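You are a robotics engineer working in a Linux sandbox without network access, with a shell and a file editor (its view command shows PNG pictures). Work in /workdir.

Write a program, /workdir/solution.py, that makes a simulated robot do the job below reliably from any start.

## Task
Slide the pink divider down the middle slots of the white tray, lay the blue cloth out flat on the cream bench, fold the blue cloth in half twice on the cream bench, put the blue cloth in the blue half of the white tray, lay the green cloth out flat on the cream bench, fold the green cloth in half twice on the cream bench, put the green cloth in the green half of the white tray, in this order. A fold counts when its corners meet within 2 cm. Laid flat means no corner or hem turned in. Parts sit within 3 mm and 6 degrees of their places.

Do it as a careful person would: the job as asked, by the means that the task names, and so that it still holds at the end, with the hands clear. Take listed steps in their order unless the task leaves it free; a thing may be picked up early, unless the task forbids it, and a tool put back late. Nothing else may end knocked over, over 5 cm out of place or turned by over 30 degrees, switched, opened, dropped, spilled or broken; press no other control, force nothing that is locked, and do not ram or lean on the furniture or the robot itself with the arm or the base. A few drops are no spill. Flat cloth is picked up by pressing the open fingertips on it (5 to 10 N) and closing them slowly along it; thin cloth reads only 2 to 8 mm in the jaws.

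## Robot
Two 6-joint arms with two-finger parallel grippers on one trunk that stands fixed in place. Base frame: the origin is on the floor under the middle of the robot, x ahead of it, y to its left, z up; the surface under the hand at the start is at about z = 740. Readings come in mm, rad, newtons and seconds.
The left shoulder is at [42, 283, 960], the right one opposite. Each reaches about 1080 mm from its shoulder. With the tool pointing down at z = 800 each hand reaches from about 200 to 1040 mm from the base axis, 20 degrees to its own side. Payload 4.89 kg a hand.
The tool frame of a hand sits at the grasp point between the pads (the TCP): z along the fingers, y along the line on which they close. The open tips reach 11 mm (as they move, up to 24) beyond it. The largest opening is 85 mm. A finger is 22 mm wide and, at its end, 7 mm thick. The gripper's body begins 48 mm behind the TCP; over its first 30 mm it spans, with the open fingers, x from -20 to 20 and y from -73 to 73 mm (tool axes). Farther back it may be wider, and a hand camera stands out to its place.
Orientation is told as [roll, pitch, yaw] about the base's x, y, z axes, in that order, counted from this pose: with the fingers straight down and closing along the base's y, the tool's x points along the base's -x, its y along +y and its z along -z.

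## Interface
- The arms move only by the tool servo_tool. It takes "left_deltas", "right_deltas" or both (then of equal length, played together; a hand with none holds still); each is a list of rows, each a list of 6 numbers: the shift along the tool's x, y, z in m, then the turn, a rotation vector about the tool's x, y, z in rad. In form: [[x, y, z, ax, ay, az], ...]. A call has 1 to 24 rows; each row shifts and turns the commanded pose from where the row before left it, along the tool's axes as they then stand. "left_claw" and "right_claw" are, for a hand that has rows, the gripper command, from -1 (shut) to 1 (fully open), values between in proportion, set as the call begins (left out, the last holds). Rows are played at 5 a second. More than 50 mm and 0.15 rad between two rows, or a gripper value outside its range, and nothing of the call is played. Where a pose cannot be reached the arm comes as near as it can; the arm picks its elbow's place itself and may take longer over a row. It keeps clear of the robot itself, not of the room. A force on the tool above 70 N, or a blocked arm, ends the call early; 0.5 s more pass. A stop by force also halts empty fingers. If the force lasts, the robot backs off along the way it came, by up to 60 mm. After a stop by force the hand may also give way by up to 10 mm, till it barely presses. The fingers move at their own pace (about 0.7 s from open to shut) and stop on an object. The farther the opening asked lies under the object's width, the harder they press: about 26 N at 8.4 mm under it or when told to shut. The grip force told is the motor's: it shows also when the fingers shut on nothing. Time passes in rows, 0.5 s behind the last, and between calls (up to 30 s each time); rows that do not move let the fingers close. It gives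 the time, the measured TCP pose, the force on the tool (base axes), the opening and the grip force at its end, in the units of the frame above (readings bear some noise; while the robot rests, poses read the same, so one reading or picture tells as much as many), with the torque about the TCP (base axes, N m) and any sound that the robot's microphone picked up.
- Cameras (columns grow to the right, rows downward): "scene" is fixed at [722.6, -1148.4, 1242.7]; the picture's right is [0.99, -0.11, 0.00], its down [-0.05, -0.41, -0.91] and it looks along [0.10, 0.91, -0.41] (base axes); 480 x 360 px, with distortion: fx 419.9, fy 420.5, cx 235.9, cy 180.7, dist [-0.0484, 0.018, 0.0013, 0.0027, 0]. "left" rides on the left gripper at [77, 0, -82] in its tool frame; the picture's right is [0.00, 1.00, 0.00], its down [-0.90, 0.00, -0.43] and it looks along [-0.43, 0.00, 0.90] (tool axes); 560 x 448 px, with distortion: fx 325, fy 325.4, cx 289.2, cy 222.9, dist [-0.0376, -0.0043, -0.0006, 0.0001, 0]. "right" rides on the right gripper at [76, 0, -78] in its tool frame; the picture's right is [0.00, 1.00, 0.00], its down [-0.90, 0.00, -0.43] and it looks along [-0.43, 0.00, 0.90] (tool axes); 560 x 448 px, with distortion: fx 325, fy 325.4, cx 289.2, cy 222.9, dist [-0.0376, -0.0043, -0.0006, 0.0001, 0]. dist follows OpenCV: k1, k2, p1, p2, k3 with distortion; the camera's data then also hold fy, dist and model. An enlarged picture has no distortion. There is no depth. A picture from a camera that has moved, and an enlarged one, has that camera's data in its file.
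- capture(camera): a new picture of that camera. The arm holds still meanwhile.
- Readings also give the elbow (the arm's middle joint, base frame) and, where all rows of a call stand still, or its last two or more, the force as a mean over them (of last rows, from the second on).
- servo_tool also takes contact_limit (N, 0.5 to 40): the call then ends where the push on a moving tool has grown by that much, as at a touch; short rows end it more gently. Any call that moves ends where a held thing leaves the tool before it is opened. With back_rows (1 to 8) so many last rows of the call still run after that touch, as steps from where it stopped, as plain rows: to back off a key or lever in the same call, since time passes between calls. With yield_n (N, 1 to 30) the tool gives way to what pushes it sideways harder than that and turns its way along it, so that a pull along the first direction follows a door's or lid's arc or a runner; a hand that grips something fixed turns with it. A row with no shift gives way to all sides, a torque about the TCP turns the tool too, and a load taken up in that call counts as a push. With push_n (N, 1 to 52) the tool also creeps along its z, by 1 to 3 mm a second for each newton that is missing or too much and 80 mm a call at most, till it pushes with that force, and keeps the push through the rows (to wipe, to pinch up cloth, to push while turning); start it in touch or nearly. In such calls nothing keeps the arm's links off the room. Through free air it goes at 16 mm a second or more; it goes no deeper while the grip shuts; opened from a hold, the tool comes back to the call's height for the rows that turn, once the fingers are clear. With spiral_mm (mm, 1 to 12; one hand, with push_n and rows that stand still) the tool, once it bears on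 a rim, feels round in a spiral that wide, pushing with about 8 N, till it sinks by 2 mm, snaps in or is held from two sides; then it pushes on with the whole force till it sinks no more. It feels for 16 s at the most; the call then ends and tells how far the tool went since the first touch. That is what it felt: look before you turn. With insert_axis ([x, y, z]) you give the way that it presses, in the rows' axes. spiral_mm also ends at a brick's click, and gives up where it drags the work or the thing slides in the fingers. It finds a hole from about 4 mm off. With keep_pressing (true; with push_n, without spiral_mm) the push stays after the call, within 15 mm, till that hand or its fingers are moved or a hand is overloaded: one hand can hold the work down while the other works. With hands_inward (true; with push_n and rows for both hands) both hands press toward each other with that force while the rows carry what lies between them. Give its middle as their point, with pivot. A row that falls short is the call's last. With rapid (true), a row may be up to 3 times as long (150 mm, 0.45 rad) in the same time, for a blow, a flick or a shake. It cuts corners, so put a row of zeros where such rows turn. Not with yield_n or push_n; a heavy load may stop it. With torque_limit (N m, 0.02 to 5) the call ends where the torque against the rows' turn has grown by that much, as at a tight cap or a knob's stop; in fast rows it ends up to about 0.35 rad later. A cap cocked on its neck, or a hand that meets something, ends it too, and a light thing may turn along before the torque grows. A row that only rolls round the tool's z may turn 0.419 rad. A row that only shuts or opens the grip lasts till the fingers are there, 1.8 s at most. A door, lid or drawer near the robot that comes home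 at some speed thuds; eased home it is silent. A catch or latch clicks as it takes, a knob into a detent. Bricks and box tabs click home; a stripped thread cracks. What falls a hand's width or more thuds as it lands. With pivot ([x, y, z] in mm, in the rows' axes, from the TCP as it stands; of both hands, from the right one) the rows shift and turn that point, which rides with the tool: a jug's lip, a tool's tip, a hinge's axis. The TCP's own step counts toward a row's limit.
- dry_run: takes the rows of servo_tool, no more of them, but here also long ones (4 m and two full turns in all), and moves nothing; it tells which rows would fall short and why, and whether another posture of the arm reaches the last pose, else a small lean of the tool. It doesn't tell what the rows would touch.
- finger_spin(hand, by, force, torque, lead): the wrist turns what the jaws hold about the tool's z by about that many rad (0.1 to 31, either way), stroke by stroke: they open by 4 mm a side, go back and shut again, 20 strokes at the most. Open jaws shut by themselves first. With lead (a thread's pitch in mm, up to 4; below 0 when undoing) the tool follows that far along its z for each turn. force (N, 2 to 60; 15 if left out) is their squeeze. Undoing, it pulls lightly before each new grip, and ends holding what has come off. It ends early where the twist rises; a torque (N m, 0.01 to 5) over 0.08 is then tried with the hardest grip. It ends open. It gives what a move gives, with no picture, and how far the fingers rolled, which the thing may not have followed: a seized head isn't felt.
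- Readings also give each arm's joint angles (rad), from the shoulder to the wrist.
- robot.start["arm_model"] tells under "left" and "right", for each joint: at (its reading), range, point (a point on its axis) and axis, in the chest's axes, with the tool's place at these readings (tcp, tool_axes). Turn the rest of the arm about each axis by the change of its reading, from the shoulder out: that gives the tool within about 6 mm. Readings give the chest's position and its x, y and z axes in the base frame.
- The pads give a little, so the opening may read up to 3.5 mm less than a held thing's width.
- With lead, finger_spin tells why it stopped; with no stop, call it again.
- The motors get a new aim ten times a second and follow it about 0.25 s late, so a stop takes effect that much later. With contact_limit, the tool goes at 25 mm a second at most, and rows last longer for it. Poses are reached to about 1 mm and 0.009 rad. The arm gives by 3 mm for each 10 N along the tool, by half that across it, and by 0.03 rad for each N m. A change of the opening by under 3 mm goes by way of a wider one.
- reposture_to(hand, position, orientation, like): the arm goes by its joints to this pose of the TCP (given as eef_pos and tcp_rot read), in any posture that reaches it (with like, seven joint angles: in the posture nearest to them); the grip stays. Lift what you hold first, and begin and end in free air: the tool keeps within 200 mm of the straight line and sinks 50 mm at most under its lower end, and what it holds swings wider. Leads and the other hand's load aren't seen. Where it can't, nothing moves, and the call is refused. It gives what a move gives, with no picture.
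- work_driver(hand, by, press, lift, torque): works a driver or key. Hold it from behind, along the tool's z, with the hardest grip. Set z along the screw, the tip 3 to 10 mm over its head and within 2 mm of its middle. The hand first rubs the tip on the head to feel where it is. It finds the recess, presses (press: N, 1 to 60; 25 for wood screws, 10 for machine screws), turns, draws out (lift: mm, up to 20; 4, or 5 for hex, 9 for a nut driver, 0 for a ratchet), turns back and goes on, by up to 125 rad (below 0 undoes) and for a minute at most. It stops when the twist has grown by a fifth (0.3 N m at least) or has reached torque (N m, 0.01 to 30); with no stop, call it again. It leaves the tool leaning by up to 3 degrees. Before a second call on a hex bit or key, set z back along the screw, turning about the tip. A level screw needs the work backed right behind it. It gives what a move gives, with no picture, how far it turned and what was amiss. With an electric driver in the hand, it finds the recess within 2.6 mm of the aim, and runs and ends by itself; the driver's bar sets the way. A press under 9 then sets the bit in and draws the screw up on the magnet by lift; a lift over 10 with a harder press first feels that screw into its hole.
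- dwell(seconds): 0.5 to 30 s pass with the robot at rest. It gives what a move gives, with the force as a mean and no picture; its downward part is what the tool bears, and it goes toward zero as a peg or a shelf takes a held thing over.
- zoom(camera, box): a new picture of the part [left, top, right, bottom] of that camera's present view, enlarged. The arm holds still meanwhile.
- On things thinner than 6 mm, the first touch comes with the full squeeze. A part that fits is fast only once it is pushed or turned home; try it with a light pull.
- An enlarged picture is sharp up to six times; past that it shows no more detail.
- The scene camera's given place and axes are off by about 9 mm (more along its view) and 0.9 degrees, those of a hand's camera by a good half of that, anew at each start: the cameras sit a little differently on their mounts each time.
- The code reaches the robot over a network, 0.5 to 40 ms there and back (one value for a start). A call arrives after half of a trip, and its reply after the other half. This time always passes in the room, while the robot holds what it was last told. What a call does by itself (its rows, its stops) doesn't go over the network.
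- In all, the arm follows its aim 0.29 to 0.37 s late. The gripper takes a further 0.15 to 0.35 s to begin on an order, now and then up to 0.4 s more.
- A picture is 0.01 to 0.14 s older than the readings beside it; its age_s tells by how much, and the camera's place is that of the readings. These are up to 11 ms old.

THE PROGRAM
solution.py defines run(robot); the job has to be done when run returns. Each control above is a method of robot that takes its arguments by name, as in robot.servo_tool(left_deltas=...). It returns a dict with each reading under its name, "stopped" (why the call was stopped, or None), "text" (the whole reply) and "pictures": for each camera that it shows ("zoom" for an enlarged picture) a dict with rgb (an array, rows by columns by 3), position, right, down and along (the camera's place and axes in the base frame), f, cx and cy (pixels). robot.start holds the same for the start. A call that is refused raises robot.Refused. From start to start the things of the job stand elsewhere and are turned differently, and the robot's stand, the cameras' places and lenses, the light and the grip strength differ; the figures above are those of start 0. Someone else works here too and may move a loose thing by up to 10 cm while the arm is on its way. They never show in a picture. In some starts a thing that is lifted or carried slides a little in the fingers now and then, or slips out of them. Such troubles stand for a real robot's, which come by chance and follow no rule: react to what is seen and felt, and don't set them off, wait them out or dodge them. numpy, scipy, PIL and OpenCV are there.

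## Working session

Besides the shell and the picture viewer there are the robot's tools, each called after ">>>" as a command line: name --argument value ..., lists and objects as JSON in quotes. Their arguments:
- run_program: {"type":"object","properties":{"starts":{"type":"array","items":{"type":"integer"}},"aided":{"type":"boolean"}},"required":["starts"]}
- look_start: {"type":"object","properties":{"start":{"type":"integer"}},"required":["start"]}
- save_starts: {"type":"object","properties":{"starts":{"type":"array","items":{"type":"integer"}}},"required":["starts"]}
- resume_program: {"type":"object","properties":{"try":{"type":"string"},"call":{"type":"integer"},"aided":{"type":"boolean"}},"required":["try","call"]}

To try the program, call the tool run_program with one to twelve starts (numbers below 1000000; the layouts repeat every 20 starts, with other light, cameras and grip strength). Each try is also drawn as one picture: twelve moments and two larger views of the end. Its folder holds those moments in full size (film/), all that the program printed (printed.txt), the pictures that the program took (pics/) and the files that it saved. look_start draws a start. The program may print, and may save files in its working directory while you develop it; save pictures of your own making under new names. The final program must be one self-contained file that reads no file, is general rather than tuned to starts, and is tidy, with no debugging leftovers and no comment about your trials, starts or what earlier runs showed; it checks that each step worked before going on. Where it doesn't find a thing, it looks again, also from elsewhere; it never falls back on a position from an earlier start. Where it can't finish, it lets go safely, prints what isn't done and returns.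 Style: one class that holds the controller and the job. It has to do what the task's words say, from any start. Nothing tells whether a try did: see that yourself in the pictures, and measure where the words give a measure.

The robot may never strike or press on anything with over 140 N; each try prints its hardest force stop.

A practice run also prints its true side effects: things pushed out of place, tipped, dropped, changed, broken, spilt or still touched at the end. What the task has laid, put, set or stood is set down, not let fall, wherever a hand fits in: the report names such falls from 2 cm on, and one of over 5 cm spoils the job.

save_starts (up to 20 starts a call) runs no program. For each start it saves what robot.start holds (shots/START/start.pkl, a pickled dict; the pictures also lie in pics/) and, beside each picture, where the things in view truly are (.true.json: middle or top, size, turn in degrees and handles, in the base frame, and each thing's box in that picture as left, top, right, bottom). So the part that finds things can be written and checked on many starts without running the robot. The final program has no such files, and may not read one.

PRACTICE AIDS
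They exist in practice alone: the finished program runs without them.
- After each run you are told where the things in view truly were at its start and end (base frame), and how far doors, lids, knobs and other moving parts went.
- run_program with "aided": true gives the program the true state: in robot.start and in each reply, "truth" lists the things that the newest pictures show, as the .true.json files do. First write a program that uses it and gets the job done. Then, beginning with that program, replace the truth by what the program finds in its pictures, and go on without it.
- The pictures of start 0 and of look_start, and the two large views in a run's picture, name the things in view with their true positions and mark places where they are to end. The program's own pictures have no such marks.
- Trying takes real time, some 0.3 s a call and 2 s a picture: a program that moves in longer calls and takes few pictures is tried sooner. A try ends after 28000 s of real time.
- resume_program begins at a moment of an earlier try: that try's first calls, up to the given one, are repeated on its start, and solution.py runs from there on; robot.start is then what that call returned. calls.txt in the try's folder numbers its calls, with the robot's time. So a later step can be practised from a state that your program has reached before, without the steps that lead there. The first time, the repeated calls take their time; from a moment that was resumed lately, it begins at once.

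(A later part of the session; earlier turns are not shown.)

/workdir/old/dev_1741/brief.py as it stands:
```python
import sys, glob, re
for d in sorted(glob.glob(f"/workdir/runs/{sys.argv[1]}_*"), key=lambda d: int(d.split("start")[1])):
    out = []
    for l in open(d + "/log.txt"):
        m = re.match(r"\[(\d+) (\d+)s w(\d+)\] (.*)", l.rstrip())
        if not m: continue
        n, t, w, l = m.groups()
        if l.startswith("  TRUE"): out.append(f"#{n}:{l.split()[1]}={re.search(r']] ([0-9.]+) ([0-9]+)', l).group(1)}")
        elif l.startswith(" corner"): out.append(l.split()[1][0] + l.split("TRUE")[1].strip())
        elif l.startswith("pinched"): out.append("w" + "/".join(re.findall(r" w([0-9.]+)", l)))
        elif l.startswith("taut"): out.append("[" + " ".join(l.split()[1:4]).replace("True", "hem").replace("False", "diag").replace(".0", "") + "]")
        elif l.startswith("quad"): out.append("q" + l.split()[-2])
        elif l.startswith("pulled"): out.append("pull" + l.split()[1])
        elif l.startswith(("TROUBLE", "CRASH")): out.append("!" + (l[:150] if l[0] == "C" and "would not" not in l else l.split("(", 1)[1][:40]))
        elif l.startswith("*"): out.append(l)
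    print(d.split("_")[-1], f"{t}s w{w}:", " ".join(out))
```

>>> run_program --starts '[0,1,2,3,4,5,6,7,8,9,10,11]' --aided true

```text
start 0: the program ran to its end; ended at 216 s after 109 calls; force stops 0; side effects: none; picture: runs/031_start0/film.png
truly, at the start (base frame, mm): pink divider middle [882.0, -98.0, 769.0], turned -117.0 degrees; blue cloth middle [591.0, 192.0, 758.0], its own corners [[541.0, 289.0, 742.0], [538.0, 195.0, 741.0], [585.0, 93.0, 741.0], [669.0, 233.0, 742.0]], 31% lying open; cream bench top [768.0, -76.0, 740.0], turned -90.0 degrees; blue half of the white tray top [582.0, -386.0, 743.0], turned -90.0 degrees; green cloth middle [808.0, 244.0, 755.0], its own corners [[793.0, 214.0, 745.0], [809.0, 119.0, 741.0], [855.0, 172.0, 741.0], [855.0, 356.0, 741.0]], 37% lying open; green half of the white tray top [774.0, -386.0, 743.0], turned -90.0 degrees; white cloth tray middle [678.0, -386.0, 758.0], turned -90.0 degrees
truly, at the end (base frame, mm): pink divider middle [882.0, -98.0, 769.0], turned -117.0 degrees; blue cloth middle [565.0, -382.0, 750.0], its own corners [[634.0, -464.0, 747.0], [628.0, -454.0, 745.0], [603.0, -452.0, 748.0], [624.0, -433.0, 747.0]], 28% lying open; cream bench top [768.0, -76.0, 740.0], turned -90.0 degrees; blue half of the white tray top [574.0, -385.0, 743.0], turned -90.0 degrees; green cloth middle [808.0, 244.0, 755.0], its own corners [[793.0, 214.0, 745.0], [809.0, 119.0, 741.0], [855.0, 172.0, 741.0], [855.0, 356.0, 741.0]], 37% lying open; green half of the white tray top [766.0, -386.0, 743.0], turned -90.0 degrees; white cloth tray middle [670.0, -386.0, 758.0], turned -90.0 degrees; orange club t-shirt middle [671.0, 648.0, 785.0], its own corners (two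 of the hem, then the upper outer ends) [[630.0, 577.0, 742.0], [657.0, 615.0, 741.0], [790.0, 589.0, 745.0], [702.0, 582.0, 744.0]], the middle of its top edge [697.0, 645.0, 841.0], 14% lying open

start 1: the program ran to its end; ended at 222 s after 108 calls; force stops 0; side effects: blue wiper on the floor; picture: runs/031_start1/film.png
truly, at the start (base frame, mm): pink divider middle [885.0, -176.0, 769.0], turned -54.0 degrees; blue cloth middle [591.0, 192.0, 758.0], its own corners [[541.0, 289.0, 742.0], [538.0, 195.0, 741.0], [585.0, 93.0, 741.0], [669.0, 233.0, 742.0]], 31% lying open; cream bench top [768.0, -76.0, 740.0], turned -90.0 degrees; blue half of the white tray top [582.0, -386.0, 743.0], turned -90.0 degrees; green cloth middle [808.0, 244.0, 755.0], its own corners [[793.0, 214.0, 745.0], [809.0, 119.0, 741.0], [855.0, 172.0, 741.0], [855.0, 356.0, 741.0]], 37% lying open; green half of the white tray top [774.0, -386.0, 743.0], turned -90.0 degrees; white cloth tray middle [678.0, -386.0, 758.0], turned -90.0 degrees; wooden stand middle [885.0, -176.0, 749.0], turned -54.0 degrees
truly, at the end (base frame, mm): pink divider middle [885.0, -176.0, 769.0], turned -54.0 degrees; blue cloth middle [372.0, 417.0, 8.0], its own corners [[359.0, 262.0, 1.0], [246.0, 431.0, 27.0], [464.0, 467.0, 2.0], [489.0, 438.0, 1.0]], 53% lying open; cream bench top [768.0, -76.0, 740.0], turned -90.0 degrees; blue half of the white tray top [582.0, -386.0, 743.0], turned -90.0 degrees; green cloth middle [808.0, 244.0, 755.0], its own corners [[793.0, 214.0, 745.0], [809.0, 119.0, 741.0], [855.0, 172.0, 741.0], [855.0, 356.0, 741.0]], 37% lying open; green half of the white tray top [774.0, -386.0, 743.0], turned -90.0 degrees; white cloth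 tray middle [678.0, -386.0, 758.0], turned -90.0 degrees
truly, parts that move: second window handle turns from 0 (shut) to 90 (open) degrees: 0 at the start, 0 to 0 on the way, 0 at the end

start 2: the program ran to its end; ended at 230 s after 112 calls; force stops 0; side effects: none; picture: runs/031_start2/film.png
truly, at the start (base frame, mm): pink divider middle [886.0, -69.0, 769.0], turned -53.0 degrees; blue cloth middle [591.0, 192.0, 758.0], its own corners [[541.0, 289.0, 742.0], [538.0, 195.0, 741.0], [585.0, 93.0, 741.0], [669.0, 233.0, 742.0]], 31% lying open; cream bench top [768.0, -76.0, 740.0], turned -90.0 degrees; blue half of the white tray top [582.0, -386.0, 743.0], turned -90.0 degrees; green cloth middle [808.0, 244.0, 755.0], its own corners [[793.0, 214.0, 745.0], [809.0, 119.0, 741.0], [855.0, 172.0, 741.0], [855.0, 356.0, 741.0]], 37% lying open; green half of the white tray top [774.0, -386.0, 743.0], turned -90.0 degrees; white cloth tray middle [678.0, -386.0, 758.0], turned -90.0 degrees
truly, at the end (base frame, mm): pink divider middle [886.0, -69.0, 769.0], turned -53.0 degrees; blue cloth middle [562.0, -385.0, 755.0], its own corners [[645.0, -420.0, 745.0], [616.0, -418.0, 745.0], [618.0, -442.0, 747.0], [615.0, -444.0, 758.0]], 25% lying open; cream bench top [768.0, -76.0, 740.0], turned -90.0 degrees; blue half of the white tray top [573.0, -387.0, 743.0], turned -90.0 degrees; green cloth middle [808.0, 244.0, 755.0], its own corners [[793.0, 214.0, 745.0], [809.0, 119.0, 741.0], [855.0, 172.0, 741.0], [855.0, 356.0, 741.0]], 37% lying open; green half of the white tray top [765.0, -386.0, 743.0], turned -90.0 degrees; white cloth tray middle [669.0, -386.0, 758.0], turned -90.0 degrees; orange club t-shirt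 middle [671.0, 648.0, 785.0], its own corners (two of the hem, then the upper outer ends) [[630.0, 577.0, 742.0], [657.0, 615.0, 741.0], [790.0, 589.0, 745.0], [702.0, 582.0, 744.0]], the middle of its top edge [697.0, 645.0, 841.0], 14% lying open; wooden stand middle [886.0, -69.0, 749.0], turned -53.0 degrees

start 3: the program ran to its end; ended at 241 s after 122 calls; force stops 0; side effects: none; picture: runs/031_start3/film.png
truly, at the start (base frame, mm): pink divider middle [910.0, -86.0, 769.0], turned -82.0 degrees; blue cloth middle [591.0, 192.0, 758.0], its own corners [[541.0, 290.0, 742.0], [538.0, 196.0, 741.0], [584.0, 94.0, 741.0], [669.0, 233.0, 742.0]], 31% lying open; cream bench top [768.0, -76.0, 740.0], turned -90.0 degrees; blue half of the white tray top [582.0, -386.0, 743.0], turned -90.0 degrees; green cloth middle [808.0, 245.0, 755.0], its own corners [[793.0, 214.0, 745.0], [809.0, 119.0, 741.0], [855.0, 172.0, 741.0], [855.0, 357.0, 741.0]], 37% lying open; green half of the white tray top [774.0, -386.0, 743.0], turned -90.0 degrees; white cloth tray middle [678.0, -386.0, 758.0], turned -90.0 degrees; wooden stand middle [910.0, -86.0, 749.0], turned -82.0 degrees; orange club t-shirt middle [671.0, 648.0, 785.0], its own corners (two of the hem, then the upper outer ends) [[630.0, 577.0, 742.0], [656.0, 616.0, 741.0], [789.0, 590.0, 745.0], [702.0, 583.0, 744.0]], the middle of its top edge [697.0, 646.0, 841.0], 14% lying open
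truly, at the end (base frame, mm): pink divider middle [910.0, -86.0, 769.0], turned -82.0 degrees; blue cloth middle [764.0, -384.0, 755.0], its own corners [[790.0, -301.0, 745.0], [834.0, -330.0, 746.0], [815.0, -327.0, 747.0], [831.0, -344.0, 745.0]], 24% lying open; cream bench top [768.0, -76.0, 740.0], turned -90.0 degrees; green cloth middle [808.0, 245.0, 755.0], its own corners [[793.0, 214.0, 745.0], [809.0, 119.0, 741.0], [855.0, 172.0, 741.0], [855.0, 357.0, 741.0]], 37% lying open; green half of the white tray top [774.0, -386.0, 743.0], turned -90.0 degrees; white cloth tray middle [678.0, -386.0, 758.0], turned -90.0 degrees; wooden stand middle [910.0, -86.0, 749.0], turned -82.0 degrees; orange club t-shirt middle [671.0, 648.0, 785.0], its own corners (two of the hem, then the upper outer ends) [[630.0, 577.0, 742.0], [656.0, 616.0, 741.0], [789.0, 590.0, 745.0], [702.0, 583.0, 744.0]], the middle of its top edge [697.0, 646.0, 841.0], 14% lying open

start 4: the program ran to its end; ended at 202 s after 102 calls; force stops 0; side effects: none; picture: runs/031_start4/film.png
truly, at the start (base frame, mm): pink divider middle [907.0, -119.0, 769.0], turned -115.0 degrees; blue cloth middle [591.0, 192.0, 758.0], its own corners [[541.0, 290.0, 742.0], [538.0, 196.0, 741.0], [584.0, 94.0, 741.0], [669.0, 233.0, 742.0]], 31% lying open; cream bench top [768.0, -76.0, 740.0], turned -90.0 degrees; blue half of the white tray top [582.0, -386.0, 743.0], turned -90.0 degrees; green cloth middle [808.0, 245.0, 755.0], its own corners [[793.0, 214.0, 745.0], [809.0, 119.0, 741.0], [855.0, 172.0, 741.0], [855.0, 357.0, 741.0]], 37% lying open; green half of the white tray top [774.0, -386.0, 743.0], turned -90.0 degrees; white cloth tray middle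 [678.0, -386.0, 758.0], turned -90.0 degrees
truly, at the end (base frame, mm): pink divider middle [907.0, -119.0, 769.0], turned -115.0 degrees; blue cloth middle [571.0, -377.0, 759.0], its own corners [[613.0, -416.0, 746.0], [630.0, -429.0, 748.0], [670.0, -372.0, 745.0], [658.0, -377.0, 745.0]], 25% lying open; cream bench top [768.0, -76.0, 740.0], turned -90.0 degrees; blue half of the white tray top [560.0, -386.0, 743.0], turned -90.0 degrees; green cloth middle [808.0, 245.0, 755.0], its own corners [[793.0, 214.0, 745.0], [809.0, 119.0, 741.0], [855.0, 172.0, 741.0], [855.0, 357.0, 741.0]], 37% lying open; green half of the white tray top [752.0, -387.0, 743.0], turned -90.0 degrees; white cloth tray middle [656.0, -386.0, 758.0], turned -90.0 degrees; orange club t-shirt middle [671.0, 648.0, 785.0], its own corners (two of the hem, then the upper outer ends) [[630.0, 577.0, 742.0], [656.0, 616.0, 741.0], [789.0, 590.0, 745.0], [702.0, 583.0, 744.0]], the middle of its top edge [697.0, 646.0, 841.0], 14% lying open

start 5: the program ran to its end; ended at 219 s after 114 calls; force stops 0; side effects: none; picture: runs/031_start5/film.png
truly, at the start (base frame, mm): pink divider middle [869.0, -150.0, 769.0], turned -118.0 degrees; blue cloth middle [591.0, 192.0, 758.0], its own corners [[541.0, 289.0, 742.0], [538.0, 195.0, 741.0], [585.0, 93.0, 741.0], [669.0, 233.0, 742.0]], 31% lying open; cream bench top [768.0, -76.0, 740.0], turned -90.0 degrees; blue half of the white tray top [582.0, -386.0, 743.0], turned -90.0 degrees; green cloth middle [808.0, 244.0, 755.0], its own corners [[793.0, 214.0, 745.0], [809.0, 119.0, 741.0], [855.0, 172.0, 741.0], [855.0, 356.0, 741.0]], 37% lying open; green half of the white tray top [774.0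, -386.0, 743.0], turned -90.0 degrees; white cloth tray middle [678.0, -386.0, 758.0], turned -90.0 degrees; orange club t-shirt middle [671.0, 648.0, 785.0], its own corners (two of the hem, then the upper outer ends) [[630.0, 577.0, 742.0], [657.0, 615.0, 741.0], [790.0, 589.0, 745.0], [702.0, 582.0, 744.0]], the middle of its top edge [697.0, 645.0, 841.0], 14% lying open
truly, at the end (base frame, mm): pink divider middle [869.0, -150.0, 769.0], turned -118.0 degrees; blue cloth middle [694.0, -381.0, 752.0], its own corners [[760.0, -313.0, 747.0], [759.0, -320.0, 761.0], [728.0, -314.0, 748.0], [737.0, -346.0, 745.0]], 26% lying open; cream bench top [768.0, -76.0, 740.0], turned -90.0 degrees; blue half of the white tray top [582.0, -386.0, 743.0], turned -90.0 degrees; green cloth middle [808.0, 244.0, 755.0], its own corners [[793.0, 214.0, 745.0], [809.0, 119.0, 741.0], [855.0, 172.0, 741.0], [855.0, 356.0, 741.0]], 37% lying open; green half of the white tray top [774.0, -386.0, 743.0], turned -90.0 degrees; white cloth tray middle [678.0, -386.0, 758.0], turned -90.0 degrees; wooden stand middle [869.0, -150.0, 749.0], turned -118.0 degrees; orange club t-shirt middle [671.0, 648.0, 785.0], its own corners (two of the hem, then the upper outer ends) [[630.0, 577.0, 742.0], [657.0, 615.0, 741.0], [790.0, 589.0, 745.0], [702.0, 582.0, 744.0]], the middle of its top edge [697.0, 645.0, 841.0], 14% lying open

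start 6: the program ran to its end; ended at 206 s after 108 calls; force stops 0; side effects: blue wiper on the floor; picture: runs/031_start6/film.png
truly, at the start (base frame, mm): pink divider middle [834.0, 20.0, 769.0], turned -71.0 degrees; blue cloth middle [591.0, 192.0, 758.0], its own corners [[541.0, 290.0, 742.0], [538.0, 196.0, 741.0], [584.0, 94.0, 741.0], [669.0, 233.0, 742.0]], 31% lying open; cream bench top [768.0, -76.0, 740.0], turned -90.0 degrees; blue half of the white tray top [582.0, -386.0, 743.0], turned -90.0 degrees; green cloth middle [808.0, 245.0, 755.0], its own corners [[793.0, 214.0, 745.0], [809.0, 119.0, 741.0], [855.0, 172.0, 741.0], [855.0, 357.0, 741.0]], 37% lying open; green half of the white tray top [774.0, -386.0, 743.0], turned -90.0 degrees; white cloth tray middle [678.0, -386.0, 758.0], turned -90.0 degrees; wooden stand middle [834.0, 20.0, 749.0], turned -71.0 degrees
truly, at the end (base frame, mm): pink divider middle [834.0, 20.0, 769.0], turned -71.0 degrees; blue cloth middle [446.0, 423.0, 13.0], its own corners [[564.0, 482.0, 10.0], [393.0, 419.0, 1.0], [455.0, 434.0, 0.0], [421.0, 507.0, 14.0]], 30% lying open; cream bench top [768.0, -76.0, 740.0], turned -90.0 degrees; blue half of the white tray top [582.0, -386.0, 743.0], turned -90.0 degrees; green cloth middle [808.0, 245.0, 755.0], its own corners [[793.0, 214.0, 745.0], [809.0, 119.0, 741.0], [855.0, 172.0, 741.0], [855.0, 357.0, 741.0]], 37% lying open; green half of the white tray top [774.0, -386.0, 743.0], turned -90.0 degrees; white cloth tray middle [678.0, -386.0, 758.0], turned -90.0 degrees

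start 7: the program ran to its end; ended at 240 s after 125 calls; force stops 0; side effects: none; picture: runs/031_start7/film.png
truly, at the start (base frame, mm): pink divider middle [902.0, -150.0, 769.0], turned -94.0 degrees; blue cloth middle [591.0, 192.0, 758.0], its own corners [[541.0, 289.0, 742.0], [538.0, 195.0, 741.0], [585.0, 93.0, 741.0], [669.0, 233.0, 742.0]], 31% lying open; cream bench top [768.0, -76.0, 740.0], turned -90.0 degrees; blue half of the white tray top [582.0, -386.0, 743.0], turned -90.0 degrees; green cloth middle [808.0, 244.0, 755.0], its own corners [[793.0, 214.0, 745.0], [809.0, 119.0, 741.0], [855.0, 172.0, 741.0], [855.0, 356.0, 741.0]], 37% lying open; green half of the white tray top [774.0, -386.0, 743.0], turned -90.0 degrees; white cloth tray middle [678.0, -386.0, 758.0], turned -90.0 degrees; wooden stand middle [902.0, -150.0, 749.0], turned -94.0 degrees
truly, at the end (base frame, mm): pink divider middle [902.0, -150.0, 769.0], turned -94.0 degrees; blue cloth middle [776.0, -415.0, 747.0], its own corners [[720.0, -323.0, 745.0], [727.0, -364.0, 763.0], [706.0, -384.0, 752.0], [719.0, -330.0, 745.0]], 30% lying open; cream bench top [768.0, -76.0, 740.0], turned -90.0 degrees; blue half of the white tray top [590.0, -400.0, 743.0], turned -95.0 degrees; green cloth middle [808.0, 244.0, 755.0], its own corners [[793.0, 214.0, 745.0], [809.0, 119.0, 741.0], [855.0, 172.0, 741.0], [855.0, 356.0, 741.0]], 37% lying open; green half of the white tray top [781.0, -416.0, 743.0], turned -95.0 degrees; white cloth tray middle [685.0, -408.0, 758.0], turned -95.0 degrees; wooden stand middle [902.0, -150.0, 749.0], turned -94.0 degrees; orange club t-shirt middle [671.0, 648.0, 785.0], its own corners (two of the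 hem, then the upper outer ends) [[630.0, 577.0, 742.0], [657.0, 615.0, 741.0], [790.0, 589.0, 745.0], [702.0, 582.0, 744.0]], the middle of its top edge [697.0, 645.0, 841.0], 14% lying open

start 8: the program ran to its end; ended at 227 s after 116 calls; force stops 0; side effects: none; picture: runs/031_start8/film.png
truly, at the start (base frame, mm): pink divider middle [887.0, -18.0, 769.0], turned -70.0 degrees; blue cloth middle [591.0, 192.0, 758.0], its own corners [[541.0, 290.0, 742.0], [538.0, 196.0, 741.0], [584.0, 94.0, 741.0], [669.0, 233.0, 742.0]], 31% lying open; cream bench top [768.0, -76.0, 740.0], turned -90.0 degrees; blue half of the white tray top [582.0, -386.0, 743.0], turned -90.0 degrees; green cloth middle [808.0, 245.0, 755.0], its own corners [[793.0, 214.0, 745.0], [809.0, 119.0, 741.0], [855.0, 172.0, 741.0], [855.0, 357.0, 741.0]], 37% lying open; green half of the white tray top [774.0, -386.0, 743.0], turned -90.0 degrees; white cloth tray middle [678.0, -386.0, 758.0], turned -90.0 degrees; wooden stand middle [887.0, -18.0, 749.0], turned -70.0 degrees
truly, at the end (base frame, mm): pink divider middle [887.0, -18.0, 769.0], turned -70.0 degrees; blue cloth middle [562.0, -407.0, 749.0], its own corners [[570.0, -325.0, 777.0], [610.0, -328.0, 756.0], [650.0, -368.0, 745.0], [563.0, -327.0, 769.0]], 30% lying open; cream bench top [768.0, -76.0, 740.0], turned -90.0 degrees; blue half of the white tray top [576.0, -414.0, 743.0], turned -86.0 degrees; green cloth middle [808.0, 245.0, 755.0], its own corners [[793.0, 214.0, 745.0], [809.0, 119.0, 741.0], [855.0, 172.0, 741.0], [855.0, 357.0, 741.0]], 37% lying open; green half of the white tray top [767.0, -400.0, 743.0], turned -86.0 degrees; white cloth tray middle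 [671.0, -407.0, 758.0], turned -86.0 degrees; orange club t-shirt middle [671.0, 648.0, 785.0], its own corners (two of the hem, then the upper outer ends) [[630.0, 577.0, 742.0], [656.0, 616.0, 741.0], [789.0, 590.0, 745.0], [702.0, 583.0, 744.0]], the middle of its top edge [697.0, 646.0, 841.0], 14% lying open

start 9: the program ran to its end; ended at 216 s after 116 calls; force stops 0; side effects: none; picture: runs/031_start9/film.png
truly, at the start (base frame, mm): pink divider middle [888.0, -93.0, 769.0], turned -53.0 degrees; blue cloth middle [591.0, 192.0, 758.0], its own corners [[541.0, 289.0, 742.0], [538.0, 195.0, 741.0], [585.0, 93.0, 741.0], [669.0, 233.0, 742.0]], 31% lying open; cream bench top [768.0, -76.0, 740.0], turned -90.0 degrees; blue half of the white tray top [582.0, -386.0, 743.0], turned -90.0 degrees; green cloth middle [808.0, 244.0, 755.0], its own corners [[793.0, 214.0, 745.0], [809.0, 119.0, 741.0], [855.0, 172.0, 741.0], [855.0, 356.0, 741.0]], 37% lying open; green half of the white tray top [774.0, -386.0, 743.0], turned -90.0 degrees; white cloth tray middle [678.0, -386.0, 758.0], turned -90.0 degrees
truly, at the end (base frame, mm): pink divider middle [888.0, -93.0, 769.0], turned -53.0 degrees; blue cloth middle [768.0, -388.0, 758.0], its own corners [[872.0, -353.0, 745.0], [844.0, -376.0, 746.0], [743.0, -298.0, 769.0], [790.0, -305.0, 743.0]], 34% lying open; cream bench top [768.0, -76.0, 740.0], turned -90.0 degrees; blue half of the white tray top [587.0, -405.0, 743.0], turned -95.0 degrees; green cloth middle [808.0, 244.0, 755.0], its own corners [[793.0, 214.0, 745.0], [809.0, 119.0, 741.0], [855.0, 172.0, 741.0], [855.0, 356.0, 741.0]], 37% lying open; green half of the white tray top [779.0, -420.0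, 743.0], turned -95.0 degrees; white cloth tray middle [683.0, -413.0, 758.0], turned -95.0 degrees; wooden stand middle [888.0, -93.0, 749.0], turned -53.0 degrees; orange club t-shirt middle [671.0, 648.0, 785.0], its own corners (two of the hem, then the upper outer ends) [[630.0, 577.0, 742.0], [657.0, 615.0, 741.0], [790.0, 589.0, 745.0], [702.0, 582.0, 744.0]], the middle of its top edge [697.0, 645.0, 841.0], 14% lying open

start 10: the program ran to its end; ended at 237 s after 125 calls; force stops 0; side effects: none; picture: runs/031_start10/film.png
truly, at the start (base frame, mm): pink divider middle [883.0, 18.0, 769.0], turned -77.0 degrees; blue cloth middle [591.0, 192.0, 758.0], its own corners [[541.0, 289.0, 742.0], [538.0, 195.0, 741.0], [585.0, 93.0, 741.0], [669.0, 233.0, 742.0]], 31% lying open; cream bench top [768.0, -76.0, 740.0], turned -90.0 degrees; blue half of the white tray top [582.0, -386.0, 743.0], turned -90.0 degrees; green cloth middle [808.0, 244.0, 755.0], its own corners [[793.0, 214.0, 745.0], [809.0, 119.0, 741.0], [855.0, 172.0, 741.0], [855.0, 356.0, 741.0]], 37% lying open; green half of the white tray top [774.0, -386.0, 743.0], turned -90.0 degrees; white cloth tray middle [678.0, -386.0, 758.0], turned -90.0 degrees
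truly, at the end (base frame, mm): pink divider middle [883.0, 18.0, 769.0], turned -77.0 degrees; blue cloth middle [571.0, -406.0, 749.0], its own corners [[601.0, -325.0, 773.0], [647.0, -359.0, 747.0], [645.0, -365.0, 748.0], [589.0, -329.0, 772.0]], 28% lying open; cream bench top [768.0, -76.0, 740.0], turned -90.0 degrees; blue half of the white tray top [575.0, -416.0, 743.0], turned -85.0 degrees; green cloth middle [808.0, 244.0, 755.0], its own corners [[793.0, 214.0, 745.0], [809.0, 119.0, 741.0], [855.0, 172.0, 741.0], [855.0, 356.0, 741.0]], 37% lying open; green half of the white tray top [767.0, -401.0, 743.0], turned -85.0 degrees; white cloth tray middle [671.0, -409.0, 758.0], turned -85.0 degrees; orange club t-shirt middle [671.0, 648.0, 785.0], its own corners (two of the hem, then the upper outer ends) [[630.0, 577.0, 742.0], [657.0, 615.0, 741.0], [790.0, 589.0, 745.0], [702.0, 582.0, 744.0]], the middle of its top edge [697.0, 645.0, 841.0], 14% lying open

start 11: the program ran to its end; ended at 251 s after 127 calls; force stops 0; side effects: none; picture: runs/031_start11/film.png
truly, at the start (base frame, mm): pink divider middle [896.0, -152.0, 769.0], turned -107.0 degrees; blue cloth middle [591.0, 192.0, 758.0], its own corners [[541.0, 289.0, 742.0], [538.0, 195.0, 741.0], [585.0, 93.0, 741.0], [669.0, 233.0, 742.0]], 31% lying open; cream bench top [768.0, -76.0, 740.0], turned -90.0 degrees; blue half of the white tray top [582.0, -386.0, 743.0], turned -90.0 degrees; green cloth middle [808.0, 244.0, 755.0], its own corners [[793.0, 214.0, 745.0], [809.0, 119.0, 741.0], [855.0, 172.0, 741.0], [855.0, 356.0, 741.0]], 37% lying open; green half of the white tray top [774.0, -386.0, 743.0], turned -90.0 degrees; white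 cloth tray middle [678.0, -386.0, 758.0], turned -90.0 degrees; orange club t-shirt middle [671.0, 648.0, 785.0], its own corners (two of the hem, then the upper outer ends) [[630.0, 577.0, 742.0], [657.0, 615.0, 741.0], [790.0, 589.0, 745.0], [702.0, 582.0, 744.0]], the middle of its top edge [697.0, 645.0, 841.0], 14% lying open
truly, at the end (base frame, mm): pink divider middle [896.0, -152.0, 769.0], turned -107.0 degrees; blue cloth middle [776.0, -437.0, 748.0], its own corners [[836.0, -363.0, 745.0], [836.0, -365.0, 745.0], [848.0, -376.0, 745.0], [819.0, -376.0, 749.0]], 26% lying open; cream bench top [768.0, -76.0, 740.0], turned -90.0 degrees; blue half of the white tray top [589.0, -403.0, 743.0], turned -94.0 degrees; green cloth middle [808.0, 244.0, 755.0], its own corners [[793.0, 214.0, 745.0], [809.0, 119.0, 741.0], [855.0, 172.0, 741.0], [855.0, 356.0, 741.0]], 37% lying open; green half of the white tray top [780.0, -416.0, 743.0], turned -94.0 degrees; white cloth tray middle [685.0, -409.0, 758.0], turned -94.0 degrees; wooden stand middle [896.0, -152.0, 749.0], turned -107.0 degrees; orange club t-shirt middle [671.0, 648.0, 785.0], its own corners (two of the hem, then the upper outer ends) [[630.0, 577.0, 742.0], [657.0, 615.0, 741.0], [790.0, 589.0, 745.0], [702.0, 582.0, 744.0]], the middle of its top edge [697.0, 645.0, 841.0], 14% lying open
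```

```bash
cd /workdir; python3 dev/brief.py 031; python3 dev/plans.py '031_*' 'look' 12 160 340
```

```text
start0 216s w612: #24:look=0.31 q32.2 d-165 g60z0.7 #33:look=0.53 q30.4 d-128 g60z1.6 #42:look=0.74 q33.0 d-96 g60z0.6 #51:look=0.85 q26.8 d-94 g60z0.7 #60:look=0.98 q6.9 w1.8/1.7 #67:[[715,=0.12 #69:[[667,=0.5 #73:look=0.52 q13.7 *meet1 [25  9] g80z0.7 #81:look=0.52 q14.2 *meet1 [20 10] w5.8/7.1 #88:[[707,=0.09 #90:[[669,=0.28 #94:look=0.3 q29.6 *meet2 64 w4.3 *meet2 70 !CRASH move:234 < play:215 < main:986 < run:961 RuntimeError('a hand fell short of its aim')
start1 222s w569: #24:look=0.31 q34.4 d-165 g60z2.1 #33:look=0.68 q33.8 d-54 g60z2.5 #42:look=0.71 q17.8 d-93 g60z2.1 #51:look=0.99 q18.4 d-89 g60z2.0 #60:look=0.99 q7.7 w3.2/2.1 #67:[[703,=0.1 #69:[[688,=0.51 #73:look=0.51 q6.0 *meet1 [ 4 34] g80z2.4 #81:look=0.52 q4.2 *meet1 [ 4 33] w13.6/7.5 #88:[[664,=0.11 #90:[[649,=0.28 !CRASH find_cloth:555 < see:964 < main:971 < run:961 RuntimeError('the blue cloth was not found')
start2 230s w659: #24:look=0.31 q31.6 d-164 g60z1.7 #33:look=0.68 q38.8 d-51 g60z2.1 #42:look=0.67 q25.2 d-90 g60z1.7 #51:look=0.96 q27.6 d-89 g60z1.8 #60:look=1.0 q7.1 w1.8/3.6 #67:[[706,=0.13 #69:[[685,=0.47 #73:look=0.52 q13.0 *meet1 [19 21] g80z1.9 #81:look=0.52 q12.4 *meet1 [19 22] w1.5/2.7 #88:[[719,=0.15 #90:[[656,=0.22 #94:look=0.24 q11.9 *meet2 38 w4.0 *meet2 44 #111:look=0.25 *meet2 41
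start3 241s w679: #24:look=0.31 q46.9 d-160 g60z1.0 #33:look=0.66 q34.5 d-133 g60z1.9 #42:look=0.71 q16.0 d-85 g60z1.2 #51:look=0.69 q9.2 d-92 g60z1.1 #60:look=0.98 q5.2 d-87 g60z1.2 #69:look=1.0 q7.3 w2.0/3.0 #76:[[696,=0.1 #78:[[682,=0.48 #82:look=0.53 q14.2 *meet1 [15 25] g80z1.1 #90:look=0.52 q14.0 *meet1 [14 23] w7.2/6.1 #97:[[692,=0.09 #99:[[670,=0.24 #103:look=0.26 q15.1 *meet2 61 w8.0 *meet2 66 #121:look=0.24 *meet2 59
start4 202s w576: #24:look=0.31 q34.8 d-165 g60z1.5 #33:look=0.52 q29.9 d-126 g60z2.5 #42:look=0.71 q33.1 d-103 g60z1.6 #51:look=1.0 q6.1 w1.6/2.1 #58:[[723,=0.13 #60:[[674,=0.49 #64:look=0.49 q18.1 *meet1 [37  7] g80z1.6 #72:look=0.51 q15.5 *meet1 [23  6] w1.9/12.5 #79:[[683,=0.1 #81:[[666,=0.26 #87:look=0.28 q19.5 *meet2 67 w6.3 *meet2 82 !CRASH move:234 < play:215 < main:986 < run:961 RuntimeError('a hand fell short of its aim')
start5 219s w640: #24:look=0.31 q35.0 d-164 g60z0.9 #33:look=0.7 q31.8 d-53 g60z1.0 #44:look=0.71 q23.5 d-94 g60z1.0 #53:look=0.98 q28.1 d-90 g60z0.9 #62:look=0.99 q6.4 w1.9/2.0 #69:[[699,=0.09 #71:[[683,=0.5 #75:look=0.52 q9.4 *meet1 [7 6] g80z1.0 #83:look=0.52 q6.5 *meet1 [7 6] w2.8/3.3 #90:[[704,=0.09 #92:[[669,=0.26 #96:look=0.26 q5.2 *meet2 24 w6.4 *meet2 75 #113:look=0.26 *meet2 40
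start6 206s w550: #24:look=0.31 q31.5 d-165 g60z0.5 #33:look=0.47 q31.6 d-127 g60z1.4 #42:look=0.71 q33.0 d-93 g60z0.5 #51:look=0.88 q16.0 d-89 g60z0.6 #60:look=0.99 q6.0 w1.8/1.9 #67:[[702,=0.12 #69:[[685,=0.5 #73:look=0.5 q14.1 *meet1 [15 32] g80z0.3 #81:look=0.5 q13.7 *meet1 [16 33] w12.8/4.1 #88:[[696,=0.09 #90:[[694,=0.27 !CRASH find_cloth:555 < see:964 < main:971 < run:961 RuntimeError('the blue cloth was not found')
start7 240s w654: #24:look=0.31 q30.9 d-165 g60z1.6 #33:look=0.71 q30.6 d-53 g60z1.7 #42:look=0.81 q18.5 d-95 g60z1.4 #51:look=1.0 q20.4 d-90 g60z1.4 #60:look=1.0 q8.4 w1.8/2.3 #67:[[709,=0.09 #69:[[678,=0.5 #73:look=0.51 q9.2 *meet1 [9 3] g80z1.4 #81:look=0.51 q6.7 *meet1 [8 3] w3.0/3.6 #88:[[679,=0.08 #90:[[688,=0.27 #94:look=0.28 q9.9 *meet2 43 g80z2.8 #103:look=0.29 q10.4 *meet2 44 w2.6 *meet2 53 *meet2 52 g60z3.6 #124:look=0.3 *meet2 63
start8 227s w610: #24:look=0.31 q30.0 d-165 g60z1.5 #33:look=0.7 q34.1 d-53 g60z1.6 #42:look=0.7 q27.5 d-93 g60z1.3 #51:look=0.99 q5.5 w2.0/1.9 #58:[[704,=0.12 #60:[[678,=0.49 #64:look=0.5 q16.5 *meet1 [53  6] g80z1.2 #72:look=0.51 q16.5 *meet1 [54  6] w3.3/2.0 #79:[[689,=0.09 #81:[[690,=0.28 #85:look=0.28 q18.5 *meet2 63 g80z2.7 #94:look=0.29 q19.6 *meet2 60 w7.1 *meet2 93 *meet2 86 g60z3.1 #115:look=0.3 *meet2 99
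start9 216s w597: #24:look=0.31 q32.9 d-164 g60z1.7 #33:look=0.52 q33.6 d-128 g60z2.9 #42:look=0.73 q25.9 d-96 g60z2.1 #51:look=0.99 q8.2 w2.0/4.4 #58:[[737,=0.14 #60:[[625,=0.47 #64:look=0.52 q13.9 *meet1 [25 19] g80z1.9 #72:look=0.52 q15.2 *meet1 [25 20] w1.6/1.9 #79:[[704,=0.15 #81:[[662,=0.25 #85:look=0.26 q26.1 *meet2 72 g80z2.7 #94:look=0.26 q23.4 *meet2 81 w5.2 *meet2 95 *meet2 146 g60z2.7 #115:look=0.34 *meet2 142
start10 237s w631: #24:look=0.31 q33.4 d-164 g60z1.6 #33:look=0.53 q30.7 d-128 g60z2.5 #42:look=0.7 q36.1 d-98 g60z1.6 #51:look=0.83 q25.0 d-93 g60z1.6 #60:look=1.0 q6.3 w4.9/5.1 #67:[[689,=0.1 #69:[[683,=0.51 #73:look=0.51 q6.7 *meet1 [6 7] g80z1.4 #81:look=0.52 q5.9 *meet1 [6 7] w4.2/2.0 #88:[[653,=0.11 #90:[[649,=0.28 #94:look=0.29 q18.5 *meet2 68 g80z3.0 #103:look=0.3 q24.8 *meet2 77 w2.1 *meet2 79 *meet2 74 g60z3.2 #124:look=0.28 *meet2 71
start11 251s w697: #24:look=0.31 q34.2 d-165 g60z0.8 #33:look=0.7 q31.4 d-55 g60z0.9 #44:look=0.7 q24.9 d-95 g60z0.7 #53:look=0.97 q31.3 d-89 g60z0.6 #62:look=0.96 q6.2 w2.0/1.5 #69:[[685,=0.08 #71:[[687,=0.51 #75:look=0.52 q5.4 *meet1 [2 5] g80z0.9 #83:look=0.52 q5.4 *meet1 [1 4] w7.1/2.9 #90:[[705,=0.07 #92:[[682,=0.25 #96:look=0.26 q7.1 *meet2 40 g80z1.8 #105:look=0.26 q6.6 *meet2 44 w5.8 *meet2 41 *meet2 31 g60z2.5 #126:look=0.26 *meet2 29
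```

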